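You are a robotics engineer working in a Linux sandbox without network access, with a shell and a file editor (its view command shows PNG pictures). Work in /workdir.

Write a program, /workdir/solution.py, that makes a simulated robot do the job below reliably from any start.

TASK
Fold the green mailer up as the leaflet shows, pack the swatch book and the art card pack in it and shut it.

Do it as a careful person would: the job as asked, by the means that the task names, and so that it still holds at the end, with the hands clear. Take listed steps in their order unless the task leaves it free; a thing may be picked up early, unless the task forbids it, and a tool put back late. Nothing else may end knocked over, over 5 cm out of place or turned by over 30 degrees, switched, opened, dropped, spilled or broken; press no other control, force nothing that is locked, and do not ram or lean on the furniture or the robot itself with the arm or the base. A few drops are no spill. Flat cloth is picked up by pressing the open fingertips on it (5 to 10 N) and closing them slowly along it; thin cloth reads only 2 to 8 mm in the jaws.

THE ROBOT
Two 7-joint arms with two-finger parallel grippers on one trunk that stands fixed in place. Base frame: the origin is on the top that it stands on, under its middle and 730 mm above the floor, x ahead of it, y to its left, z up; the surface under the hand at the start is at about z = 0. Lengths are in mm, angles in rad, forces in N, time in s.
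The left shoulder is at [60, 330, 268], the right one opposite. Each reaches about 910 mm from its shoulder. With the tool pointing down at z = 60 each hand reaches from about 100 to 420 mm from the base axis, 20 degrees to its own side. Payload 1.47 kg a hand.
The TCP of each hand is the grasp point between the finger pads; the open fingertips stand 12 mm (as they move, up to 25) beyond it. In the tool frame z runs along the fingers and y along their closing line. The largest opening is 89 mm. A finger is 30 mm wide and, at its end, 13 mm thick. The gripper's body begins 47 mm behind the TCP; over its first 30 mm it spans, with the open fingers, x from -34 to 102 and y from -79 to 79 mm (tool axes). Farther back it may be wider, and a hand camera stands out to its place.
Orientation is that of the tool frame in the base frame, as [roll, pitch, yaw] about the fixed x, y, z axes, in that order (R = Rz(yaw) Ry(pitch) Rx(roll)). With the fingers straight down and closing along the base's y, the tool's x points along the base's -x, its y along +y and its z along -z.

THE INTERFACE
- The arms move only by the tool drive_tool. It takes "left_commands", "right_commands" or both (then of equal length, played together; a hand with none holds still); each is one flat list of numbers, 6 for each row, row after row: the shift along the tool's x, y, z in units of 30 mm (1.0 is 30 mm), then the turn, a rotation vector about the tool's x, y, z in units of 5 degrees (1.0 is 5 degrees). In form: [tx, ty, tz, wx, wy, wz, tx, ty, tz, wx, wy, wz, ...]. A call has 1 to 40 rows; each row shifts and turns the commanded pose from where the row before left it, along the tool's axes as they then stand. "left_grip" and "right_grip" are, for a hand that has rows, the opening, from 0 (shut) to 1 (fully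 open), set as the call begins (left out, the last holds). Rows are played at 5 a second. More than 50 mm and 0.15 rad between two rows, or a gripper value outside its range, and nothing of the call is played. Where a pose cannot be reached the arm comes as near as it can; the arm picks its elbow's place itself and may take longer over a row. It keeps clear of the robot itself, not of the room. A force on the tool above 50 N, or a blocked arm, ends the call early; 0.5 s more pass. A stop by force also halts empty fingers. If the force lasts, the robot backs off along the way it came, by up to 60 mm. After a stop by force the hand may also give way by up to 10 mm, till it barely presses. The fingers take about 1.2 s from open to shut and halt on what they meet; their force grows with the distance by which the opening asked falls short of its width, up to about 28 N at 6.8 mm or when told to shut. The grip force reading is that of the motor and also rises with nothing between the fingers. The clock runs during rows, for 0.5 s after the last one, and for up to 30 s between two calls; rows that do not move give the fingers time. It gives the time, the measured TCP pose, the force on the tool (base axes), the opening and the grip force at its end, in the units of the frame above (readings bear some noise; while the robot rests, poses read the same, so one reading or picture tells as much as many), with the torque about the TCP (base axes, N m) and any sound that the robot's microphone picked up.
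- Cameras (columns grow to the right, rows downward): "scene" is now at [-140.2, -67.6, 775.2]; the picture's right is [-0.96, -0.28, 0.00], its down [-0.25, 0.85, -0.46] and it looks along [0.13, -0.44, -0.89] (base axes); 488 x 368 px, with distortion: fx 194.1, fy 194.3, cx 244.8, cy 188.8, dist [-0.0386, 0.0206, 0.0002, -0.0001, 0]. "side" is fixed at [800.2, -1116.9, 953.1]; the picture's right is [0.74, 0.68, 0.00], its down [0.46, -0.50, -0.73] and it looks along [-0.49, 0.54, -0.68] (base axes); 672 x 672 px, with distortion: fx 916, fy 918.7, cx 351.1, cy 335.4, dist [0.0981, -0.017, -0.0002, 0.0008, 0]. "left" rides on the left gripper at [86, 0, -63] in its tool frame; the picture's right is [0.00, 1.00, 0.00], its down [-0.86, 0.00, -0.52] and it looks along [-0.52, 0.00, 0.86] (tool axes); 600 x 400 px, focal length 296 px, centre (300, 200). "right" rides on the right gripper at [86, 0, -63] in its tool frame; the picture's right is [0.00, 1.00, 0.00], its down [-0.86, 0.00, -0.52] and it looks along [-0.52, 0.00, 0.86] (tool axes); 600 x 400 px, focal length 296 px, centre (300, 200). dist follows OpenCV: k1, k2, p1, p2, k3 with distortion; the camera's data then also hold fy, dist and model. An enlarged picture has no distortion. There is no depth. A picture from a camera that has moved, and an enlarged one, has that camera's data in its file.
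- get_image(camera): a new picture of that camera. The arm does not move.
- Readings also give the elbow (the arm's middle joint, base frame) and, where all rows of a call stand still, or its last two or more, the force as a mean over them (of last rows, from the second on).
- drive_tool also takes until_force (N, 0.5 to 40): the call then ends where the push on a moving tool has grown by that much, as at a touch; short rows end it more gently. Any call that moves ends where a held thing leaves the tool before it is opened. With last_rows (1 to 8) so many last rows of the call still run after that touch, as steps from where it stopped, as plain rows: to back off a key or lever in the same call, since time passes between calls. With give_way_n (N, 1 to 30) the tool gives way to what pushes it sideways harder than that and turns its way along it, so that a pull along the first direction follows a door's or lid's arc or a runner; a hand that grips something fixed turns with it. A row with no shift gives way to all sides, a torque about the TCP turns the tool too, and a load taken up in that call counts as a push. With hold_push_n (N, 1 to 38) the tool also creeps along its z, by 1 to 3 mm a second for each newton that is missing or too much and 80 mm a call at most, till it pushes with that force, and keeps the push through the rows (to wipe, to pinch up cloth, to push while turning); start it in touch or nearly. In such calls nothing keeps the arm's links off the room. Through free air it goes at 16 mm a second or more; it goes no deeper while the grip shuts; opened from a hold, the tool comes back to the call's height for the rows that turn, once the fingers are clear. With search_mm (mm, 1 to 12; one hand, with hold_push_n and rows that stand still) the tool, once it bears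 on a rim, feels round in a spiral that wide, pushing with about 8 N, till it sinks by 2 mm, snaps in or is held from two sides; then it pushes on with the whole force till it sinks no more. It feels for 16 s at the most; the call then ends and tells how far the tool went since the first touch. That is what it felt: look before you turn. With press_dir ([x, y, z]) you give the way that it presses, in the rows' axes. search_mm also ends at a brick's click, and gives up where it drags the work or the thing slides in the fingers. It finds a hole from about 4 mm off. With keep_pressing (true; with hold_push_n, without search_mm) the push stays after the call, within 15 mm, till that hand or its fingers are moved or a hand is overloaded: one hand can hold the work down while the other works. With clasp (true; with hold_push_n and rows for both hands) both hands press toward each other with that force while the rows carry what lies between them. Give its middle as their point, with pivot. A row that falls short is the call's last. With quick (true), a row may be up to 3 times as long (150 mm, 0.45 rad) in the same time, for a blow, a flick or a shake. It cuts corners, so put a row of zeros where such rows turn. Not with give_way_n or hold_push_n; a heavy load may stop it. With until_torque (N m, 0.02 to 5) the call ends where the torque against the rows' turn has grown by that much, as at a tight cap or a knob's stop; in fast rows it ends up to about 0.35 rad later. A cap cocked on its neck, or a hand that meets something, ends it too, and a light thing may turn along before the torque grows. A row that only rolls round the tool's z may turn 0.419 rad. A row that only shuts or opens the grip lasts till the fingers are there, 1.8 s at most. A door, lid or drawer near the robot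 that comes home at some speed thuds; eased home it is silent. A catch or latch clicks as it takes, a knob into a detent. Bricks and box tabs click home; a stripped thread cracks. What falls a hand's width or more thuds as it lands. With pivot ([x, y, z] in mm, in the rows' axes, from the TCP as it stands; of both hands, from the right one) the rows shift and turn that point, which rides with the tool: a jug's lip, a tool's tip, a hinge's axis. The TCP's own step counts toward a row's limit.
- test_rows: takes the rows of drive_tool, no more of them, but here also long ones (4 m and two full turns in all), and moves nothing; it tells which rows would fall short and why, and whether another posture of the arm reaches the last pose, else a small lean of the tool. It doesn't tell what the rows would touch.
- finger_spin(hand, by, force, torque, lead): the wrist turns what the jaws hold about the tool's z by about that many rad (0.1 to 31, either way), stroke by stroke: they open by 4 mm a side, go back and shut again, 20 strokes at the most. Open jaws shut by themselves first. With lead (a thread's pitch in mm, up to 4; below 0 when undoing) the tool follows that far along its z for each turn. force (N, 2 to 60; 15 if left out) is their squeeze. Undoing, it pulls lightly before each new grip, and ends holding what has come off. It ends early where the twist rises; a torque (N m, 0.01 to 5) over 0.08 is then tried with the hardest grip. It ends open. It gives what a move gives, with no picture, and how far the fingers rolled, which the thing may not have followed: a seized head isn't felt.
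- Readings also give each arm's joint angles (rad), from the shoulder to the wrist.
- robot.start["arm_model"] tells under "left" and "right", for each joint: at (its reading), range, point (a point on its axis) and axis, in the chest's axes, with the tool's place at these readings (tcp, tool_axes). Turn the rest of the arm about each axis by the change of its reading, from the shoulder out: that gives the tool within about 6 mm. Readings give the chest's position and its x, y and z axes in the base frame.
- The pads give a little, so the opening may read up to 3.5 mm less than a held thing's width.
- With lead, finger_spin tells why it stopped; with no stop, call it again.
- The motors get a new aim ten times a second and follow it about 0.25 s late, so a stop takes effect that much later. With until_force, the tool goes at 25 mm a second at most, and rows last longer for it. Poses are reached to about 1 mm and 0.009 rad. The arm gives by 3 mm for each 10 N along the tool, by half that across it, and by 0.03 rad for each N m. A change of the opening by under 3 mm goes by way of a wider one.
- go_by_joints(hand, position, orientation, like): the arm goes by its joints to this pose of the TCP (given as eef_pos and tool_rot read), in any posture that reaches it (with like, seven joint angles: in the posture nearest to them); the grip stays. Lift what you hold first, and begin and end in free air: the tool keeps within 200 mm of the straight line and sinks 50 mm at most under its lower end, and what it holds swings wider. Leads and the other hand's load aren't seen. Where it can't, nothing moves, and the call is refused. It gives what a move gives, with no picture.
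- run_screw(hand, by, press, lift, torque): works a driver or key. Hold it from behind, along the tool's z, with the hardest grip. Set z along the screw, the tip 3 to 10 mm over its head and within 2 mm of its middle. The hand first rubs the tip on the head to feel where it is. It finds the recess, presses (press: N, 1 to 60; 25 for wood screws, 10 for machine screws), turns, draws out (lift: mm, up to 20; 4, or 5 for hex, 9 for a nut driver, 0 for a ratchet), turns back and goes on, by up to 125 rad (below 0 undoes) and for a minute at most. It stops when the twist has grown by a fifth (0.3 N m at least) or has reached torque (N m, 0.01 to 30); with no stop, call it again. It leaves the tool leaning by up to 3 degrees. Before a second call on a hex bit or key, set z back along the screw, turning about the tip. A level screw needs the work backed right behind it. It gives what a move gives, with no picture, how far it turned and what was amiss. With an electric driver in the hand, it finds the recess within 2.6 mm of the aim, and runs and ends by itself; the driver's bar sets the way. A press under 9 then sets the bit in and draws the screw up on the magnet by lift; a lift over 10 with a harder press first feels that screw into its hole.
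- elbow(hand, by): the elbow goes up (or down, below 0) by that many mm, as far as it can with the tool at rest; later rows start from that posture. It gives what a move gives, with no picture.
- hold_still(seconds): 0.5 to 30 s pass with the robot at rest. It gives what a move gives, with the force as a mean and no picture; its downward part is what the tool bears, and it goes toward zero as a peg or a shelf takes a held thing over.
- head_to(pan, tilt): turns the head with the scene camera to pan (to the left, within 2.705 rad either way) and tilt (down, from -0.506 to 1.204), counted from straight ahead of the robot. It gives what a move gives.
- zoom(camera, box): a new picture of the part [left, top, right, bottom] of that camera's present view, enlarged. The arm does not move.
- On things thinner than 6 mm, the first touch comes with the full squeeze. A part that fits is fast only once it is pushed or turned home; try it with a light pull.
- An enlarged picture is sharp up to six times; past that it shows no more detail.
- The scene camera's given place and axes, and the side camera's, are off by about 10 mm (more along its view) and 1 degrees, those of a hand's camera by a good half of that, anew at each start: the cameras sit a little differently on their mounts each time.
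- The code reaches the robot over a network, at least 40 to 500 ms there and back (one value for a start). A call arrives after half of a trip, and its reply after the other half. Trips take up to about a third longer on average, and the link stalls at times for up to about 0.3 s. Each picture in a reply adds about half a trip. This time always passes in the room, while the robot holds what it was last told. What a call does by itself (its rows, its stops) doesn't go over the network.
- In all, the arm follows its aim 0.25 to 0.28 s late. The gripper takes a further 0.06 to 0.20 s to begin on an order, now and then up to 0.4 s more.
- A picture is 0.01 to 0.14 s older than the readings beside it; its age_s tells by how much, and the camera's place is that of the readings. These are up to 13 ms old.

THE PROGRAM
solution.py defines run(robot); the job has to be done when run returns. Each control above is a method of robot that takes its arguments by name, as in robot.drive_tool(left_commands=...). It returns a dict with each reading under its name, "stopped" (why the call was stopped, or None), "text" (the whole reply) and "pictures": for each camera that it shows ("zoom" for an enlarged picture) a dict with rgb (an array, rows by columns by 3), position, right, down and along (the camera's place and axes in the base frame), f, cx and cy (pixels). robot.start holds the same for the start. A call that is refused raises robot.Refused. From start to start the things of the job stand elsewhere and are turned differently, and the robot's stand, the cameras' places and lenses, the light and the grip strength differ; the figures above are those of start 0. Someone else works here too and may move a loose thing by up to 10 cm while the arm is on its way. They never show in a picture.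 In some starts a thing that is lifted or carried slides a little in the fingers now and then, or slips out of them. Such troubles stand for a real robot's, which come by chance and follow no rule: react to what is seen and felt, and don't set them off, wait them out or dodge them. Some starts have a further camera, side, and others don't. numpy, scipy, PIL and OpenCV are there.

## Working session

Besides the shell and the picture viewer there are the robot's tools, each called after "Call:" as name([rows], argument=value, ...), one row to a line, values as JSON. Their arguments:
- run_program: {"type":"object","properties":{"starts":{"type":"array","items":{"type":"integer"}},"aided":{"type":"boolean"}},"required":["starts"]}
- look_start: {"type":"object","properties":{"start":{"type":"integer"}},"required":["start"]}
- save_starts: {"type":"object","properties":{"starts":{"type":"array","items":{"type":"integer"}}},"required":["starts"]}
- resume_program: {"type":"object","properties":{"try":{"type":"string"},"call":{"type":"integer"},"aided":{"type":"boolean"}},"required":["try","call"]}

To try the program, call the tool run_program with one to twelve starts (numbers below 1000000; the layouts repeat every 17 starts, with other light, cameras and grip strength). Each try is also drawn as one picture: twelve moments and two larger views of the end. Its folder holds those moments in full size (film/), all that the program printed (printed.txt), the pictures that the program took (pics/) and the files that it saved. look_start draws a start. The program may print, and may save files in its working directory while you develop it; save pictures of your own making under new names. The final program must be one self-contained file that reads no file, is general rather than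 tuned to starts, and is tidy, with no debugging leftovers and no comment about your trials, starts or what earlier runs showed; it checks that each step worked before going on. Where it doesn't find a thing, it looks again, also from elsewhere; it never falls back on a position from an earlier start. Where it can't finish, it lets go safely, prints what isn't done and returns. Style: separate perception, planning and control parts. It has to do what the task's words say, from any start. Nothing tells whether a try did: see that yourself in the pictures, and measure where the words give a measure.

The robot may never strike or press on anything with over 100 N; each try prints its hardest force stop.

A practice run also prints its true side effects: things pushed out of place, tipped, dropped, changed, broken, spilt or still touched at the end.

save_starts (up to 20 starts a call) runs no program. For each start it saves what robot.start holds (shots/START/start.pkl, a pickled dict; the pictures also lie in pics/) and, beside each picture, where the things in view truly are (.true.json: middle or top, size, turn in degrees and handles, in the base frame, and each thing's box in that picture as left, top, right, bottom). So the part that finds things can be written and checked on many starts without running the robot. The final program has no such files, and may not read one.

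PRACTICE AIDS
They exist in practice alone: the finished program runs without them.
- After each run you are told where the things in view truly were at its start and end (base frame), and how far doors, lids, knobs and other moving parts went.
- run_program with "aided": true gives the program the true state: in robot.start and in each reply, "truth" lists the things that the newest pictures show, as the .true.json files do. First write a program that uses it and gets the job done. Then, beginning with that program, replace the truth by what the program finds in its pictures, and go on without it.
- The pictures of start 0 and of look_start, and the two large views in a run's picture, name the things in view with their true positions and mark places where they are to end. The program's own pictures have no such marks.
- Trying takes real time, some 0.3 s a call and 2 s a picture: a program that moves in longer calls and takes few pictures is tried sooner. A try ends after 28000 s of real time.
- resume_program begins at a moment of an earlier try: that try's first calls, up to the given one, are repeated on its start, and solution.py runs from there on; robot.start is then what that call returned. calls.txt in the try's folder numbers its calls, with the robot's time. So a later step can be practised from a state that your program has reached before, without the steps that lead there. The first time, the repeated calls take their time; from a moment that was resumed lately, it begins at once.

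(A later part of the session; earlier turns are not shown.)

```bash
cd /workdir; grep "^==" runs/088_start32/log.txt | cut -c4-200; grep -n -B12 -A6 "blocked" runs/088_start32/log.txt | head -70 | cut -c1-220; grep WIDE runs/088_start32/log.txt | cut -c1-200
```

```text
s0 @0 find the mailer and th F1 (228,437,77)  
s1 @18 put the things aside F1 (228,437,77)  
s2 @35 bring the blank before F10 (226,-5,77)  
s3 @173 check the cameras on t F1 (226,-5,77)  
s4 @182 raise the front wall F31 (218,-0,78) fr70 
s5 @224 crease the back wall F19 (264,119,90) fr44 ba30 
s6 @253 stand the long walls u F34 (260,119,89) li8 fr70 ba87 bel-30 
s7 @290 fold the right ears in F5 (214,-26,128) fr88 ba77 bel-23 fer89 li8 ber90 
s8 @314 raise the right side f F5 (213,-26,128) fr87 ber90 li8 ba77 bel-23 fer89 TROUBLE stopped in row 1 (right hand): the arm was blocked (forearm on something outside) v93
s9 @333 raise the right side f F5 (213,-25,128) fr88 ber90 li9 ba78 fer89 bel-23 TROUBLE stopped in row 1 (right hand): the arm was blocked (forearm on something outside) v103
s10 @361 raise the right side f F2 (214,-25,128) fr88 ber90 li10 ba78 bel-23 fer89 TROUBLE stopped in row 1 (right hand): the arm was blocked (forearm on something outside) v113
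s11 @389 raise the right side f F2 (213,-26,128) fr87 ber90 li9 ba78 bel-23 fer89 TROUBLE stopped in row 1 (right hand): the arm was blocked (forearm on something outside) v123
256-308  fold the right drive r p[289, -77, 55] w0 F[0, 1, 0][1, -1, 0]  
257-309  fold the right drive r p[288, -50, 52] w0 F[0, 2, 0][-1, -2, 1]  
258-310  fold the right drive r p[326, -113, 124] w0 F[0, 1, 0][0, 0, 0]  
259-311  fold the right drive l p[226, 49, 51] w3 F[0, 0, 3][-1, 0, -1]  
260-312  fold the right go_by r p[359, -188, 380] w0 F[0, 1, 4][0, 1, -1]  
261--- e37 observe  s0.97 0.5,-1.1,0.3 bel-23-7  4s
262-== s7 @290 fold the right ears in F5 (214,-26,128) fr88 ba77 bel-23 fer89 li8 ber90 
263-315 WIDE463[0.1, -0.6, -0.1, 2.6, 0.6, 1.7, -2.4] raise the righ go_by r p[253, -198, 266] w0 F[1, 0, 4][1, 0, -1]  
264-316 WIDE462[0.1, -0.4, -0.1, 2.7, 0.6, 1.4, -2.6] raise the righ drive r p[253, -199, 171] w44 F[0, -1, 4][0, 0, 0]  
265-317 WIDE462[0.1, -0.4, -0.1, 2.7, 0.6, 1.4, -2.6] raise the righ drive r p[254, -199, 172] w44 F[0, -1, 4][0, 0, 1]  
266-318 WIDE462[0.2, -0.4, -0.1, 2.8, 0.7, 1.3, -2.6] raise the righ drive r p[231, -165, 135] w44 F[0, 0, 4][0, 0, 1]  
267-319 WIDE462[0.2, -0.4, -0.1, 2.8, 0.7, 1.3, -2.6] raise the righ drive r p[231, -165, 135] w3 F[1, -1, 4][0, 2, 0]  
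268:320 WIDE479[0.3, -0.4, -0.2, 2.8, 0.7, 1.2, -2.6] raise the righ drive r p[231, -166, 134] w3 F[0, -1, 0][0, 0, 0] stopped in row 1 (right hand): the arm was blocked (forearm  
269-321 WIDE479[0.3, -0.4, -0.2, 2.8, 0.7, 1.2, -2.6] raise the righ elbow r p[231, -166, 134] w3 F[0, -1, 0][0, 0, 0]  
270:== s8 @314 raise the right side f F5 (213,-26,128) fr87 ber90 li8 ba77 bel-23 fer89 TROUBLE stopped in row 1 (right hand): the arm was blocked (forearm on something outside) v93
271-325 WIDE479[0.3, -0.4, -0.2, 2.8, 0.7, 1.2, -2.6] raise the righ drive r p[231, -166, 134] w44 F[0, 1, 1][0, 0, 0]  
272-326 WIDE473[0.3, -0.3, -0.3, 2.6, 0.6, 1.4, -2.5] raise the righ drive r p[294, -194, 184] w44 F[1, 1, 1][1, 0, 0]  
273-327  raise the righ drive l p[226, 49, 51] w44 F[0, 1, 0][1, 0, 0]  
274-328 WIDE458[3.0, 1.0, -2.0, 2.7, 1.1, 1.2, 2.5] raise the righ drive l p[223, 58, 126] w44 F[0, 0, -1][1, 0, 0]  
275-329  raise the righ go_by l p[360, 188, 380] w44 F[-1, 0, 1][1, 0, 0]  
276-330 WIDE458[0.2, -0.4, 0.0, 2.0, 0.3, 1.7, 1.1] raise the righ go_by r p[359, -187, 380] w44 F[0, 0, -1][0, 0, 0]  
--
278-334  raise the righ go_by l p[261, 80, 146] w44 F[1, 0, -1][0, 0, 1]  
279-335  raise the righ drive l p[256, 87, 132] w50 F[0, 0, 0][0, 1, -1]  
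280--- e39 confirm  -0.4,-0.3,0.3   2s
281-338  raise the righ drive l p[228, 50, 49] w50 F[0, -1, -1][0, 0, 1]  
282-339  raise the righ drive l p[228, 51, 50] w3 F[0, 0, 2][0, -1, 0]  
283-340  raise the righ drive l p[226, 49, 51] w3 F[-2, -1, 5][0, 0, 0]  
284--- e40 observe  s0.97 0.1,-0.6,0.1 bel-23-7  4s
285-343 WIDE462[0.1, -0.4, -0.1, 2.7, 0.6, 1.5, -2.5] raise the righ go_by r p[256, -196, 187] w44 F[1, 0, 0][0, 0, 0]  
286-344 WIDE462[0.1, -0.4, -0.1, 2.7, 0.6, 1.4, -2.6] raise the righ drive r p[256, -195, 173] w44 F[1, 0, 2][0, 1, 0]  
287-345 WIDE462[0.1, -0.4, -0.1, 2.7, 0.6, 1.4, -2.6] raise the righ drive r p[256, -196, 173] w44 F[0, 0, 2][-1, 0, 0]  
288-346 WIDE461[0.2, -0.4, -0.0, 2.8, 0.7, 1.3, -2.6] raise the righ drive r p[232, -163, 135] w44 F[-1, 1, 5][0, -1, 1]  
289-347 WIDE462[0.2, -0.4, -0.0, 2.8, 0.7, 1.3, -2.6] raise the righ drive r p[232, -163, 135] w3 F[1, 0, 4][0, 1, 0]  
290:348 WIDE480[0.3, -0.4, -0.2, 2.8, 0.7, 1.2, -2.5] raise the righ drive r p[232, -164, 135] w3 F[-1, -1, 0][2, 0, 1] stopped in row 1 (right hand): the arm was blocked (forearm  
291-349 WIDE480[0.3, -0.4, -0.2, 2.8, 0.7, 1.2, -2.5] raise the righ elbow r p[232, -164, 135] w3 F[1, -1, 0][0, 1, 1]  
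292:== s9 @333 raise the right side f F5 (213,-25,128) fr88 ber90 li9 ba78 fer89 bel-23 TROUBLE stopped in row 1 (right hand): the arm was blocked (forearm on something outside) v103
293-353 WIDE480[0.3, -0.4, -0.2, 2.8, 0.7, 1.2, -2.5] raise the righ drive r p[232, -164, 135] w44 F[0, 1, 1][0, 0, -1]  
294-354 WIDE474[0.3, -0.3, -0.3, 2.6, 0.6, 1.4, -2.5] raise the righ drive r p[293, -192, 185] w44 F[0, 1, 0][0, -1, 0]  
295-355  raise the righ drive l p[226, 49, 51] w44 F[0, 0, -1][0, 0, 0]  
296-356  raise the righ drive l p[221, 58, 124] w44 F[-1, 0, -1][0, 1, 0]  
297-357  raise the righ go_by l p[359, 188, 381] w44 F[0, 0, 0][1, 0, 0]  
298-358 WIDE459[0.2, -0.4, 0.0, 2.0, 0.3, 1.7, 1.1] raise the righ go_by r p[359, -188, 381] w44 F[0, 1, 0][0, 0, 0]  
--
300-362  raise the righ go_by l p[256, 88, 147] w44 F[0, 0, 1][0, 0, 1]  
301-363  raise the righ drive l p[255, 89, 131] w50 F[0, 0, 0][0, 0, 0]  
302--- e42 confirm  -0.2,-0.5,0.3   3s
303-366  raise the righ drive l p[228, 53, 49] w50 F[-1, 1, 0][0, 0, 0]  
304-367  raise the righ drive l p[228, 53, 49] w3 F[0, 0, -1][0, 1, 0]  
305-368  raise the righ drive l p[226, 50, 50] w3 F[1, 0, 2][0, 0, -1]  
306--- e43 observe  s0.96 0.2,-0.7,0.1 bel-23-7  4s
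307-371 WIDE463[0.1, -0.4, -0.1, 2.7, 0.6, 1.5, -2.5] raise the righ go_by r p[256, -195, 188] w44 F[0, 0, 2][0, 0, -1]  
308-372 WIDE463[0.1, -0.4, -0.1, 2.7, 0.6, 1.4, -2.6] raise the righ drive r p[256, -195, 171] w44 F[1, 1, 2][0, 0, 0]  
309-373 WIDE463[0.1, -0.4, -0.1, 2.7, 0.6, 1.4, -2.5] raise the righ drive r p[256, -195, 171] w44 F[0, 0, 0][0, 0, 0]  
310-374 WIDE462[0.2, -0.4, -0.1, 2.8, 0.7, 1.3, -2.6] raise the righ drive r p[232, -163, 135] w44 F[0, 0, 0][0, 0, -1]  
311-375 WIDE463[0.2, -0.4, -0.1, 2.8, 0.7, 1.3, -2.6] raise the righ drive r p[232, -162, 136] w3 F[0, 0, 0][1, 1, 0]  
312:376 WIDE492[0.4, -0.4, -0.3, 2.8, 0.7, 1.2, -2.5] raise the righ drive r p[233, -163, 135] w3 F[1, 0, 1][1, 0, 1] stopped in row 1 (right hand): the arm was blocked (forearm  
313-377 WIDE488[0.4, -0.4, -0.3, 2.8, 0.7, 1.2, -2.5] raise the righ elbow r p[232, -163, 135] w3 F[0, 0, 0][0, 0, 0]  
314:== s10 @361 raise the right side f F2 (214,-25,128) fr88 ber90 li10 ba78 bel-23 fer89 TROUBLE stopped in row 1 (right hand): the arm was blocked (forearm on something outside) v113
315-381 WIDE488[0.4, -0.4, -0.3, 2.8, 0.7, 1.2, -2.5] raise the righ drive r p[232, -163, 135] w44 F[1, 0, -1][0, 0, 0]  
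316-382 WIDE481[0.4, -0.3, -0.4, 2.6, 0.6, 1.4, -2.5] raise the righ drive r p[292, -193, 185] w44 F[0, 0, 1][-1, 0, 0]  
317-383  raise the righ drive l p[226, 49, 50] w44 F[0, 0, -1][-1, -2, 0]  
318-384  raise the righ drive l p[222, 58, 124] w44 F[0, 0, 0][0, 0, 0]  
319-385  raise the righ go_by l p[360, 188, 381] w44 F[0, 0, 0][0, 0, 0]  
320-386  raise the righ go_by r p[360, -187, 380] w44 F[0, 0, 0][0, 0, 0]  
--
322-390  raise the righ go_by l p[258, 89, 147] w44 F[0, 0, -1][0, 0, 0]  
323-391  raise the righ drive l p[258, 88, 132] w50 F[0, 0, 0][1, 1, 0]  
324--- e45 confirm  -0.2,-0.6,0.2   3s
325-394  raise the righ drive l p[228, 52, 49] w50 F[0, 0, 0][0, 0, -1]  
3 WIDE460[0.2, -0.4, 0.0, 2.0, 0.3, 1.7, 1.1] find the maile go_by l p[359, 187, 380] w89 F[0, -1, 0][1, 0, -1]  
297 WIDE458[3.0, 1.0, -1.5, 2.7, 1.2, 0.9, 2.7] fold the right drive l p[216, 41, 50] w3 F[0, 0, 4][0, -1, 0]  
315 WIDE463[0.1, -0.6, -0.1, 2.6, 0.6, 1.7, -2.4] raise the righ go_by r p[253, -198, 266] w0 F[1, 0, 4][1, 0, -1]  
316 WIDE462[0.1, -0.4, -0.1, 2.7, 0.6, 1.4, -2.6] raise the righ drive r p[253, -199, 171] w44 F[0, -1, 4][0, 0, 0]  
317 WIDE462[0.1, -0.4, -0.1, 2.7, 0.6, 1.4, -2.6] raise the righ drive r p[254, -199, 172] w44 F[0, -1, 4][0, 0, 1]  
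318 WIDE462[0.2, -0.4, -0.1, 2.8, 0.7, 1.3, -2.6] raise the righ drive r p[231, -165, 135] w44 F[0, 0, 4][0, 0, 1]  
319 WIDE462[0.2, -0.4, -0.1, 2.8, 0.7, 1.3, -2.6] raise the righ drive r p[231, -165, 135] w3 F[1, -1, 4][0, 2, 0]  
320 WIDE479[0.3, -0.4, -0.2, 2.8, 0.7, 1.2, -2.6] raise the righ drive r p[231, -166, 134] w3 F[0, -1, 0][0, 0, 0] stopped in row 1 (right hand): the arm was blocked (forearm  
321 WIDE479[0.3, -0.4, -0.2, 2.8, 0.7, 1.2, -2.6] raise the righ elbow r p[231, -166, 134] w3 F[0, -1, 0][0, 0, 0]  
325 WIDE479[0.3, -0.4, -0.2, 2.8, 0.7, 1.2, -2.6] raise the righ drive r p[231, -166, 134] w44 F[0, 1, 1][0, 0, 0]  
326 WIDE473[0.3, -0.3, -0.3, 2.6, 0.6, 1.4, -2.5] raise the righ drive r p[294, -194, 184] w44 F[1, 1, 1][1, 0, 0]  
328 WIDE458[3.0, 1.0, -2.0, 2.7, 1.1, 1.2, 2.5] raise the righ drive l p[223, 58, 126] w44 F[0, 0, -1][1, 0, 0]  
330 WIDE458[0.2, -0.4, 0.0, 2.0, 0.3, 1.7, 1.1] raise the righ go_by r p[359, -187, 380] w44 F[0, 0, -1][0, 0, 0]  
343 WIDE462[0.1, -0.4, -0.1, 2.7, 0.6, 1.5, -2.5] raise the righ go_by r p[256, -196, 187] w44 F[1, 0, 0][0, 0, 0]  
344 WIDE462[0.1, -0.4, -0.1, 2.7, 0.6, 1.4, -2.6] raise the righ drive r p[256, -195, 173] w44 F[1, 0, 2][0, 1, 0]  
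345 WIDE462[0.1, -0.4, -0.1, 2.7, 0.6, 1.4, -2.6] raise the righ drive r p[256, -196, 173] w44 F[0, 0, 2][-1, 0, 0]  
346 WIDE461[0.2, -0.4, -0.0, 2.8, 0.7, 1.3, -2.6] raise the righ drive r p[232, -163, 135] w44 F[-1, 1, 5][0, -1, 1]  
347 WIDE462[0.2, -0.4, -0.0, 2.8, 0.7, 1.3, -2.6] raise the righ drive r p[232, -163, 135] w3 F[1, 0, 4][0, 1, 0]  
348 WIDE480[0.3, -0.4, -0.2, 2.8, 0.7, 1.2, -2.5] raise the righ drive r p[232, -164, 135] w3 F[-1, -1, 0][2, 0, 1] stopped in row 1 (right hand): the arm was blocked (forearm  
349 WIDE480[0.3, -0.4, -0.2, 2.8, 0.7, 1.2, -2.5] raise the righ elbow r p[232, -164, 135] w3 F[1, -1, 0][0, 1, 1]  
353 WIDE480[0.3, -0.4, -0.2, 2.8, 0.7, 1.2, -2.5] raise the righ drive r p[232, -164, 135] w44 F[0, 1, 1][0, 0, -1]  
354 WIDE474[0.3, -0.3, -0.3, 2.6, 0.6, 1.4, -2.5] raise the righ drive r p[293, -192, 185] w44 F[0, 1, 0][0, -1, 0]  
358 WIDE459[0.2, -0.4, 0.0, 2.0, 0.3, 1.7, 1.1] raise the righ go_by r p[359, -188, 381] w44 F[0, 1, 0][0, 0, 0]  
371 WIDE463[0.1, -0.4, -0.1, 2.7, 0.6, 1.5, -2.5] raise the righ go_by r p[256, -195, 188] w44 F[0, 0, 2][0, 0, -1]  
372 WIDE463[0.1, -0.4, -0.1, 2.7, 0.6, 1.4, -2.6] raise the righ drive r p[256, -195, 171] w44 F[1, 1, 2][0, 0, 0]  
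373 WIDE463[0.1, -0.4, -0.1, 2.7, 0.6, 1.4, -2.5] raise the righ drive r p[256, -195, 171] w44 F[0, 0, 0][0, 0, 0]  
374 WIDE462[0.2, -0.4, -0.1, 2.8, 0.7, 1.3, -2.6] raise the righ drive r p[232, -163, 135] w44 F[0, 0, 0][0, 0, -1]  
375 WIDE463[0.2, -0.4, -0.1, 2.8, 0.7, 1.3, -2.6] raise the righ drive r p[232, -162, 136] w3 F[0, 0, 0][1, 1, 0]  
376 WIDE492[0.4, -0.4, -0.3, 2.8, 0.7, 1.2, -2.5] raise the righ drive r p[233, -163, 135] w3 F[1, 0, 1][1, 0, 1] stopped in row 1 (right hand): the arm was blocked (forearm  
377 WIDE488[0.4, -0.4, -0.3, 2.8, 0.7, 1.2, -2.5] raise the righ elbow r p[232, -163, 135] w3 F[0, 0, 0][0, 0, 0]  
381 WIDE488[0.4, -0.4, -0.3, 2.8, 0.7, 1.2, -2.5] raise the righ drive r p[232, -163, 135] w44 F[1, 0, -1][0, 0, 0]  
382 WIDE481[0.4, -0.3, -0.4, 2.6, 0.6, 1.4, -2.5] raise the righ drive r p[292, -193, 185] w44 F[0, 0, 1][-1, 0, 0]  
399 WIDE463[0.1, -0.4, -0.1, 2.7, 0.6, 1.5, -2.5] raise the righ go_by r p[255, -197, 187] w44 F[0, 0, 0][0, 0, 1]  
400 WIDE462[0.1, -0.4, -0.1, 2.7, 0.6, 1.4, -2.6] raise the righ drive r p[255, -197, 173] w44 F[0, 0, 0][-1, -1, -1]  
401 WIDE462[0.1, -0.4, -0.1, 2.7, 0.6, 1.4, -2.6] raise the righ drive r p[255, -197, 173] w44 F[0, 0, 0][1, 0, 0]  
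402 WIDE462[0.2, -0.4, -0.1, 2.8, 0.7, 1.3, -2.6] raise the righ drive r p[231, -164, 135] w44 F[0, -1, 0][1, 0, 1]  
403 WIDE462[0.2, -0.4, -0.1, 2.8, 0.7, 1.3, -2.6] raise the righ drive r p[231, -164, 135] w2 F[0, -1, 0][0, 1, 0]  
404 WIDE479[0.3, -0.4, -0.2, 2.8, 0.7, 1.2, -2.6] raise the righ drive r p[231, -165, 135] w2 F[1, 0, 0][0, 1, 0] stopped in row 1 (right hand): the arm was blocked (forearm  
405 WIDE479[0.3, -0.4, -0.2, 2.8, 0.7, 1.2, -2.6] raise the righ elbow r p[231, -165, 135] w3 F[0, -1, 1][0, 1, 2]  
409 WIDE479[0.3, -0.4, -0.2, 2.8, 0.7, 1.2, -2.6] raise the righ drive r p[231, -165, 135] w44 F[-1, 1, -1][-1, 0, 0]  
410 WIDE473[0.3, -0.3, -0.3, 2.6, 0.6, 1.4, -2.5] raise the righ drive r p[292, -193, 185] w44 F[0, 1, 0][1, 0, 0]  
414 WIDE460[0.2, -0.4, 0.0, 2.0, 0.3, 1.7, 1.1] raise the righ go_by r p[359, -188, 381] w44 F[0, -1, 1][-1, 1, 0]  
```

View /workdir/runs/088_start32/film.png

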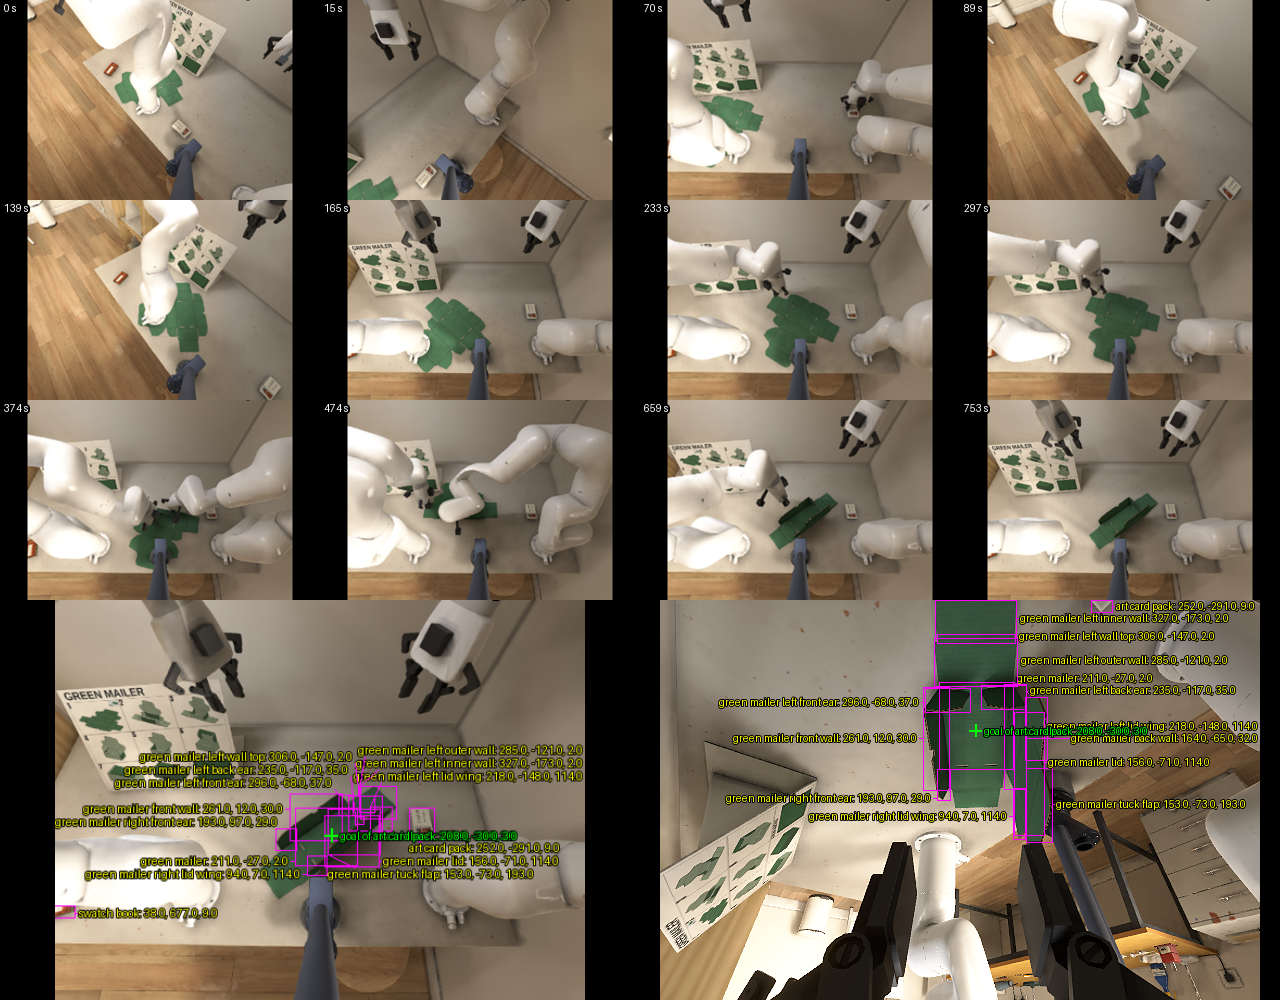

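```bash
cd /workdir; cat src/30_postures.py src/44_hands.py
```

```text
# ======================================================================================
# Planning: postures and free motion
# ======================================================================================

AMPLE = 30.0
SHOULDER_BERTH = (72, 72, 82, 82, 66)


@dataclass
class Room:
    """What one arm has to keep clear of, how far to its side there is room, and its own opening."""
    other_centres: np.ndarray
    other_radii: np.ndarray
    things: np.ndarray
    width: float
    opening: float


@dataclass
class Transfer:
    """Rows out of the present place, a move by joints to entry[0], then rows along entry."""
    margin: float
    exit: list
    joints: np.ndarray
    entry: list


def converge(arm, joints, target, steps):
    """Least joint motion toward a pose, as the arm makes it; also the mm that remain."""
    for _ in range(steps):
        axes, tcp, joint_axes, points = kinematics(arm, joints)
        spin = Rotation.from_matrix(target[:3, :3] @ axes.transpose(0, 2, 1)).as_rotvec()
        error = np.hstack([(target[:3, 3] - tcp) / 1000, spin])[..., None]
        effect = np.concatenate([np.cross(joint_axes, tcp[:, None] - points) / 1000, joint_axes], 2)
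        step = (effect @ np.linalg.solve(effect.transpose(0, 2, 1) @ effect + 1e-6 * np.eye(6), error))[..., 0]
        joints = joints + step * np.minimum(1, 0.5 / (np.abs(step).max(1, keepdims=True) + 1e-9))
    return joints, 1000 * norm(error[:, :3, 0], axis=1) + 100 * norm(error[:, 3:, 0], axis=1)


def postures(arm, target):
    """A spread of the postures in which the arm reaches a pose."""
    toward = -arm * np.radians(bearing(target[:3, 3] - 200 * target[:3, 2] - shoulder(arm)))
    seeds = [(toward - swivel, lean, swivel, 2.0, 0, 1.1, roll)
             for swivel, lean, roll in product(np.linspace(-1.5, 1.5, 9), (-0.4, 0.4), (-2.1, 0, 2.1))]
    joints, left = converge(arm, np.array(seeds), target, 16)
    joints[:, 0::2] = wrap(joints[:, 0::2], 2 * np.pi)
    usable = (left < 1) & (joints > JOINT_LOW + 0.05).all(1) & (joints < JOINT_HIGH - 0.05).all(1)
    joints = joints[usable & (joints[:, 3] < 2.9) & (joints[:, 5] > 0.05)]
    return joints[np.unique(np.round(joints / 0.2), axis=0, return_index=True)[1]]


def track(arm, joints, way):
    """The postures (poses x starts x 7) that rows along a way lead through, and their worst miss."""
    passed, miss = [], np.zeros(len(joints))
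    for target in subdivided(way, 35, 0.15):
        joints, left = converge(arm, joints, target, 2)
        passed.append(joints)
        miss = np.maximum(miss, left)
    return np.array(passed), miss


def ball_gap(centres, radii, others, other_radii):
    flat = centres.reshape(-1, 3)
    squared = (flat ** 2).sum(1)[:, None] + (others ** 2).sum(1) - 2 * flat @ others.T
    gaps = (np.sqrt(np.maximum(squared, 0)) - other_radii).min(1)
    return (gaps.reshape(centres.shape[:2]) - radii).min(1)


def capsule_gap(centres, radii, capsules):
    return np.min([(segment_distance(centres, a, b) - radius - radii).min(1) for a, b, radius in capsules], 0)


def body_margin(centres, radii, room, posts):
    """Margin to the rest of the robot, from which an arm keeps some distance by itself."""
    gap = np.minimum(ball_gap(centres, radii, room.other_centres, room.other_radii), capsule_gap(centres, radii, posts))
    return np.minimum(2 * (gap - 13), capsule_gap(centres, radii, MAST))


def stand_gap(centres, radii, room):
    """Gap to the space round the robot's own patch of table, where a leaflet or a wall may stand."""
    x, y, z = np.moveaxis(centres, -1, 0)
    before = np.minimum(0.8 * (365 + 0.73 * z - x), 590 - x)
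    behind = np.minimum(0.8 * (30 + 0.73 * z + x), 300 + x)
    return (np.min([before, behind, room.width - np.abs(y)], 0) - radii).min(1)


def arm_margin(arm, joints, room):
    """By how many mm each posture keeps the arm, without its hand, within bounds."""
    elbow = kinematics(arm, joints)[3][:, 3]
    centres, radii = arm_balls(arm, joints)
    rear_corner = np.hypot(np.maximum(centres[..., 0] + 60, 0), np.maximum(465 - np.abs(centres[..., 1]), 0)) - radii
    folded = norm(centres[:, :2, None] - centres[:, None, 18:], axis=3) - 54 - radii[18:]
    return np.min([
        2 * rear_corner.min(1), 2 * stand_gap(centres, radii, room), elbow[:, 2] - 380,
        300 * np.minimum(joints - JOINT_LOW, JOINT_HIGH - joints).min(1) - 12, 200 * joints[:, 5],
        300 * (3.06 - joints[:, 3]), 1.5 * (folded.min((1, 2)) - 44),
        body_margin(centres[:, :-2], radii[:-2], room, [column(-arm)])], 0)


def hand_margin(axes, tcp, room):
    """By how many mm the hand clears everything in passing."""
    centres, radii = hand_balls(axes, tcp, room.opening)
    return np.min([body_margin(centres, radii, room, [column(1), column(-1)]), stand_gap(centres, radii, room),
                   (centres[..., 2] - radii).min(1) - 25, ball_gap(centres, radii, room.things, 0)], 0)


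def way_margin(arm, joints, way, room):
    """The least arm margin along a way for each starting posture, and the postures at its end."""
    passed, miss = track(arm, joints, way)
    margin = arm_margin(arm, passed.reshape(-1, 7), room).reshape(passed.shape[:2]).min(0)
    return np.where(miss < 12, margin, -1000), passed[-1]


def passing_margin(way, room):
    poses = np.array(subdivided(way, 30, 0.2))
    return hand_margin(poses[:, :3, :3], poses[:, :3, 3], room).min()


def swing_margin(arm, start, ends, room):
    """The least margin of arm and hand on a move by joints from one posture to each of several.

    A start that is already tight is held against the move less and less as it goes."""
    parts = np.linspace(0, 1, 13)[:, None, None]
    joints = (start + parts * (ends - start)).reshape(-1, 7)
    axes, tcp = kinematics(arm, joints)[:2]
    first, last = tcp[0], kinematics(arm, ends)[1]
    margins = [arm_margin(arm, joints, room) + 10, hand_margin(axes, tcp, room) - 10]
    margins = np.reshape(margins, (2, len(parts), -1))
    margins += np.maximum(AMPLE - margins[:, :1], 0) * np.maximum(1 - 2 * parts[..., 0], 0)
    tcp = tcp.reshape(len(parts), -1, 3)
    astray = 170 - norm(tcp - (first + parts * (last - first)), axis=2)
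    sunk = tcp[..., 2] - np.minimum(first[2], last[:, 2]) + 45
    return np.min([*margins, astray, 2 * sunk], 0)[1:].min(0)


def drawn_out(arm, tool, radius):
    """The pose moved away from the arm's own shoulder to at least this radius."""
    out = (tool[:3, 3] - shoulder(arm)) * [1, 1, 0]
    return moved(tool, out * max(0, radius / norm(out) - 1))


def raised(tool, height):
    return moved(tool, Z * max(0, height - tool[2, 3]))


def upright(tool):
    axis = np.cross(tool[:3, 2], -Z)
    angle = np.degrees(np.arctan2(norm(axis), -tool[2, 2]))
    return pose(turn(axis / max(norm(axis), 1e-9), angle) @ tool[:3, :3], tool[:3, 3])


def lifted_off(arm, tool, height=80):
    """The way up from a press."""
    return [moved(tool, 15 * Z), drawn_out(arm, moved(tool, height * Z), 290)]


def side_ways(arm, tool, height):
    """Short ways from a pose out into free air, the plainest first."""
    over = raised(tool, height)
    wide = drawn_out(arm, over, 320)
    homeward = moved(wide, 0.6 * (np.array([330, 170 * arm, max(height, 200)]) - wide[:3, 3]))
    return [[over], [over, wide], [over, upright(wide)], [over, homeward], [over, upright(homeward)],
            [moved(over, 80 * Z)], [moved(over, 80 * Z), raised(homeward, over[2, 3] + 80)]]


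def plan_transfer(arm, joints, tool, way, room, height, barred):
    """The clearest transfer to the start of a way, in a posture that also suits the way itself.

    No move by joints ends near one of the `barred` poses."""
    wary = replace(room, other_radii=room.other_radii + 15)
    best = Transfer(-np.inf, [], joints, [])
    exits = [([], joints, np.inf)]
    for out in side_ways(arm, tool, tool[2, 3] + 40):
        margin, after = way_margin(arm, joints[None], [tool] + out, room)
        exits.append((out, after[0], min(margin[0], passing_margin(out, room)) + 10))
    for rank, entry in enumerate(side_ways(arm, way[0], height)):
        entry = entry[::-1]
        ends = postures(arm, entry[0])
        limit = passing_margin(entry, room) + 10
        if not len(ends) or limit < best.margin or any(apart(entry[0], each) < 45 for each in barred):
            continue
        own, lasts = way_margin(arm, ends, entry + way, room)
        own = np.minimum(own, min(limit, AMPLE))
        untidy = 2 * np.abs(ends[:, 2]) + 0.1 * np.maximum(290 - arm * kinematics(arm, lasts)[3][:, 3, 1], 0)
        keep = np.argsort(untidy - own)[:14]
        ends, own, untidy = ends[keep], own[keep], untidy[keep]
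        for order, (out, start, out_margin) in enumerate(exits):
            if min(own.max(), out_margin) < best.margin:
                continue
            margin = np.minimum(np.minimum(own, out_margin), swing_margin(arm, start, ends, wary))
            cost = untidy + np.abs(ends - start).max(1) + 0.5 * (rank + order)
            k = np.argmax(margin - cost)
            if margin[k] - cost[k] > best.margin:
                best = Transfer(margin[k] - cost[k], out, ends[k], entry + way[:1])
            if best.margin > own[0] - untidy[0] - 6:
                break
        if best.margin > AMPLE - 12:
            break
    return best


def looking_poses(camera, target):
    """Tool poses that hold the hand camera at a place with a target in its clear view."""
    view = unit(np.subtract(target, camera))
    level = unit(np.cross(Z, view))
    return [placed(axes_from(turn(y, 22) @ view, y), camera, HAND_CAMERA) for y in (-level, level)]


def perch(arm):
    """Where an idle hand waits: high beside the work, with its camera on it."""
    return looking_poses((420, 270 * arm, 410), (220, 0, 40))[1]


def lookouts(arm):
    """Poses from which a hand sees what the shoulder, the mast or the lid hides from the head, with those places."""
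    return [(looking_poses((310, 300 * arm, 340), (150, 570 * arm, 0))[1], (130, 610 * arm, 0)),
            (looking_poses((310, 150 * arm, 380), (120, 60 * arm, 0))[1], (110, 90 * arm, 0))]


def crosswise_look(arm):
    """A second pose with the work in view, turned far from the perch, which shows how the camera sits."""
    return pose(hand_axes(240 * arm, 65 * arm, 38), (300, 150 * arm, 265))


def stand_back(arm):
    """Two poses and postures by which an idle arm turns its shoulder away, for the other to reach over."""
    joints = np.array([[0.3, 0.1, -0.2, 1.3, 0.3, 2.2, 1.1], [1.3, 0.17, -1.32, 1.3, 0.3, 2.2, 1.1]])
    axes, tcp = kinematics(arm, joints)[:2]
    return list(zip(map(pose, axes, tcp), joints))


def way_quality(arm, way, room):
    """The margin that the best posture keeps on a way."""
    starts = postures(arm, way[0])
    if not len(starts):
        return -np.inf
    poses = np.array(subdivided(way, 30, 0.2))
    centres, radii = hand_balls(poses[:, :3, :3], poses[:, :3, 3], room.opening)
    return min(way_margin(arm, starts, way, room)[0].max(), stand_gap(centres, radii, room).min() + 15,
               body_margin(centres, radii, room, [column(1), column(-1)]).min() + 5)


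# ======================================================================================
# Control: the hands
# ======================================================================================

class Hands:
    """Takes the hands to their work and back, and presses and holds with them."""

    def __init__(self, body, sight):
        self.body, self.sight = body, sight
        self.holder, self.grip, self.place, self.wall = None, None, None, None

    def room(self, arm, way):
        """There is room to the side where the arm stands already or where its work lies."""
        centres, radii = self.body.balls(arm)
        farthest = max(abs(tool[1, 3]) for tool in way)
        width = max(465, (np.abs(centres[:, 1]) + radii).max() + 15, farthest + 150 if farthest > 370 else 0)
        joints = stand_back(-arm)[-1][1] if self.is_crossing(arm, way) else self.body.joints(-arm)
        other_centres, other_radii = all_balls(-arm, joints, self.body.opening(-arm))
        other_centres, other_radii = np.vstack([shoulder(-arm), other_centres]), np.append(0, other_radii)
        other_radii[:len(SHOULDER_BERTH)] = SHOULDER_BERTH
        return Room(other_centres, other_radii, self.sight.obstacles(), width, self.body.opening(arm))

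    def is_crossing(self, arm, way):
        """Whether the other arm is perched and will have to stand back for this way."""
        return min(arm * tool[1, 3] for tool in way) < -90 and self.is_at(-arm, perch(-arm))

    def transfer(self, arm, way, barred=()):
        height = max(130, way[0][2, 3] + 15) if len(way) > 1 else 0
        return plan_transfer(arm, self.body.joints(arm), self.body.aim[arm], way, self.room(arm, way), height, barred)

    def quality(self, arm, way, to_beat):
        """The margin on a way and, unless that is too small already, on getting there."""
        margin = min(way_quality(arm, way, self.room(arm, way)), AMPLE)
        return min(margin, self.transfer(arm, way).margin + 12) if margin > max(to_beat, -30) else margin

    def best_way(self, options):
        """Of options that begin with arm and way, the first that leaves enough room, or else the roomiest."""
        best = (-np.inf, None)
        for rank, option in enumerate(options):
            quality = self.quality(*option[:2], best[0] + 3)
            if quality > best[0] + 3:
                best = (quality, option)
            if best[0] > AMPLE - 12 - 0.1 * rank:
                break
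        if best[0] < -10:
            raise Trouble("neither hand has room")
        return best[1]

    def enter(self, arm, way, opening=None):
        """Goes to the first pose of a way, in a posture that suits the whole of it."""
        body, barred = self.body, []
        if self.is_at(arm, stand_back(arm)[-1][0]):
            body.swing(arm, *stand_back(arm)[0])
        for _ in range(5):
            if self.is_crossing(arm, way) or barred and self.is_at(-arm, perch(-arm)):
                for stage in stand_back(-arm):
                    body.swing(-arm, *stage)
            transfer = self.transfer(arm, way, barred)
            if transfer.margin < 0 and len(way) > 1 and not self.is_at(arm, perch(arm)):
                self.perch(arm)
            elif transfer.margin < -28:
                break
            elif self.make_transfer(arm, transfer, opening):
                return
            else:
                barred.append(transfer.entry[0])
        raise Trouble(f"the {ARM_NAME[arm]} arm has no clear way")

    def approach(self, arm, way, opening=None):
        """Enters a way that leads to the mailer, and makes sure that the mailer is still there."""
        self.enter(arm, way, opening)
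        if not self.holder:
            self.sight.confirm()

    def make_transfer(self, arm, transfer, opening):
        """Tells whether the arm found its way."""
        if transfer.exit:
            self.body.move(arm, transfer.exit)
        if not self.body.swing(arm, transfer.entry[0], transfer.joints):
            return False
        if opening is not None or apart(transfer.entry[0], transfer.entry[-1]) > 1:
            self.body.move(arm, transfer.entry[1:], opening=opening)
        return True

    def is_at(self, arm, tool):
        return apart(self.body.aim[arm], tool) < 10

    def perch(self, arm):
        if not self.is_at(arm, perch(arm)):
            self.enter(arm, [perch(arm)])

    def play(self, arm, strokes):
        for stroke in strokes:
            self.body.move(arm, stroke.way, stroke.step, stroke.opening, stroke.rest)

    def work(self, arm, strokes):
        self.approach(arm, whole_way(strokes), strokes[0].opening)
        self.play(arm, strokes)

    def land(self, arm, tool, force=3, depth=10):
        """Lowers shut fingers onto what should be at a pose. Tells whether they met something."""
        self.body.move(arm, moved(tool, 12 * Z), opening=0, rest=2 + int(self.body.opening(arm) / 14))
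        return self.body.touch(arm, -(12 + depth) * Z, force)

    def press(self, arm, tool, force):
        """Presses down at a pose without pulling sideways."""
        body = self.body
        if not self.land(arm, tool, 5):
            raise Trouble("there was nothing to press on")
        inward = unit((shoulder(arm) - tool[:3, 3]) * [1, 1, 0])
        body.shift(arm, force * (0.08 * inward - 0.16 * Z), step=4)
        for _ in range(8):
            felt = body.force(arm)
            if felt[2] > 0.85 * force:
                return
            body.shift(arm, [*(0.25 * felt[:2]), -np.clip(0.16 * (force - felt[2]), 1, 2.2)], step=4)
        raise Trouble("what was to be pressed gave way")

    def bear_down(self, arm, force, rounds):
        """Goes down in short steps till the push has reached a force."""
        for _ in range(rounds):
            missing = force - self.body.force(arm)[2]
            if missing < 1:
                return
            self.body.shift(arm, -np.clip(missing / 3.5, 1.5, 4) * Z, step=2)

    def lift_off(self, arm, height=80):
        self.body.move(arm, lifted_off(arm, self.body.tool(arm), height), 20)

    def withdraw(self, arm):
        """Lets go of what the fingers may pinch and backs out along them."""
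        body = self.body
        if arm == self.holder:
            self.holder = None
        if body.opening(arm) > 1.5:
            body.grip(arm, max(44, body.opening(arm) + 10))
        tool = body.tool(arm)
        with suppress(Trouble):
            body.move(arm, [raised(backed(tool, 30), tool[2, 3]), drawn_out(arm, raised(backed(tool, 75), 100), 270)], 12)

    def take_wall(self, arm, mailer, grip, stations):
        """Grips the front wall, in a posture from which the arm can carry the mailer to these places."""
        grip, wall = mirrored(grip, -arm), np.clip(mailer.folds["front"] + 9, 75, 88)
        tool = held(mailer.frame, wall, grip)
        way = over_wall(tool, mailer.frame)[::-1] + [tool]
        self.approach(arm, way + stations, 50)
        self.body.move(arm, way, opening=50)
        self.holder, self.grip, self.place, self.wall = arm, grip, mailer.frame, wall
        self.body.grip(arm, 0)
        self.check_hold()

    def check_hold(self):
        if not CARD / 2 < self.body.opening(self.holder) < 3 * CARD:
            raise Trouble("the front wall is not between the fingers")

    def learn_hold(self, frame):
        """Takes over where the held mailer is seen to be, as it may have slid in the fingers."""
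        self.check_hold()
        self.place, self.grip = frame, inv(held(frame, self.wall, np.eye(4))) @ self.body.aim[self.holder]

    def carry(self, frame, wall=88):
        self.body.move(self.holder, held(frame, wall, self.grip), 15)
        self.place, self.wall = frame, wall
        self.check_hold()

    def leave_wall(self):
        arm, self.holder = self.holder, None
        self.body.grip(arm, 44)
        self.body.move(arm, over_wall(self.body.aim[arm], self.place))
```

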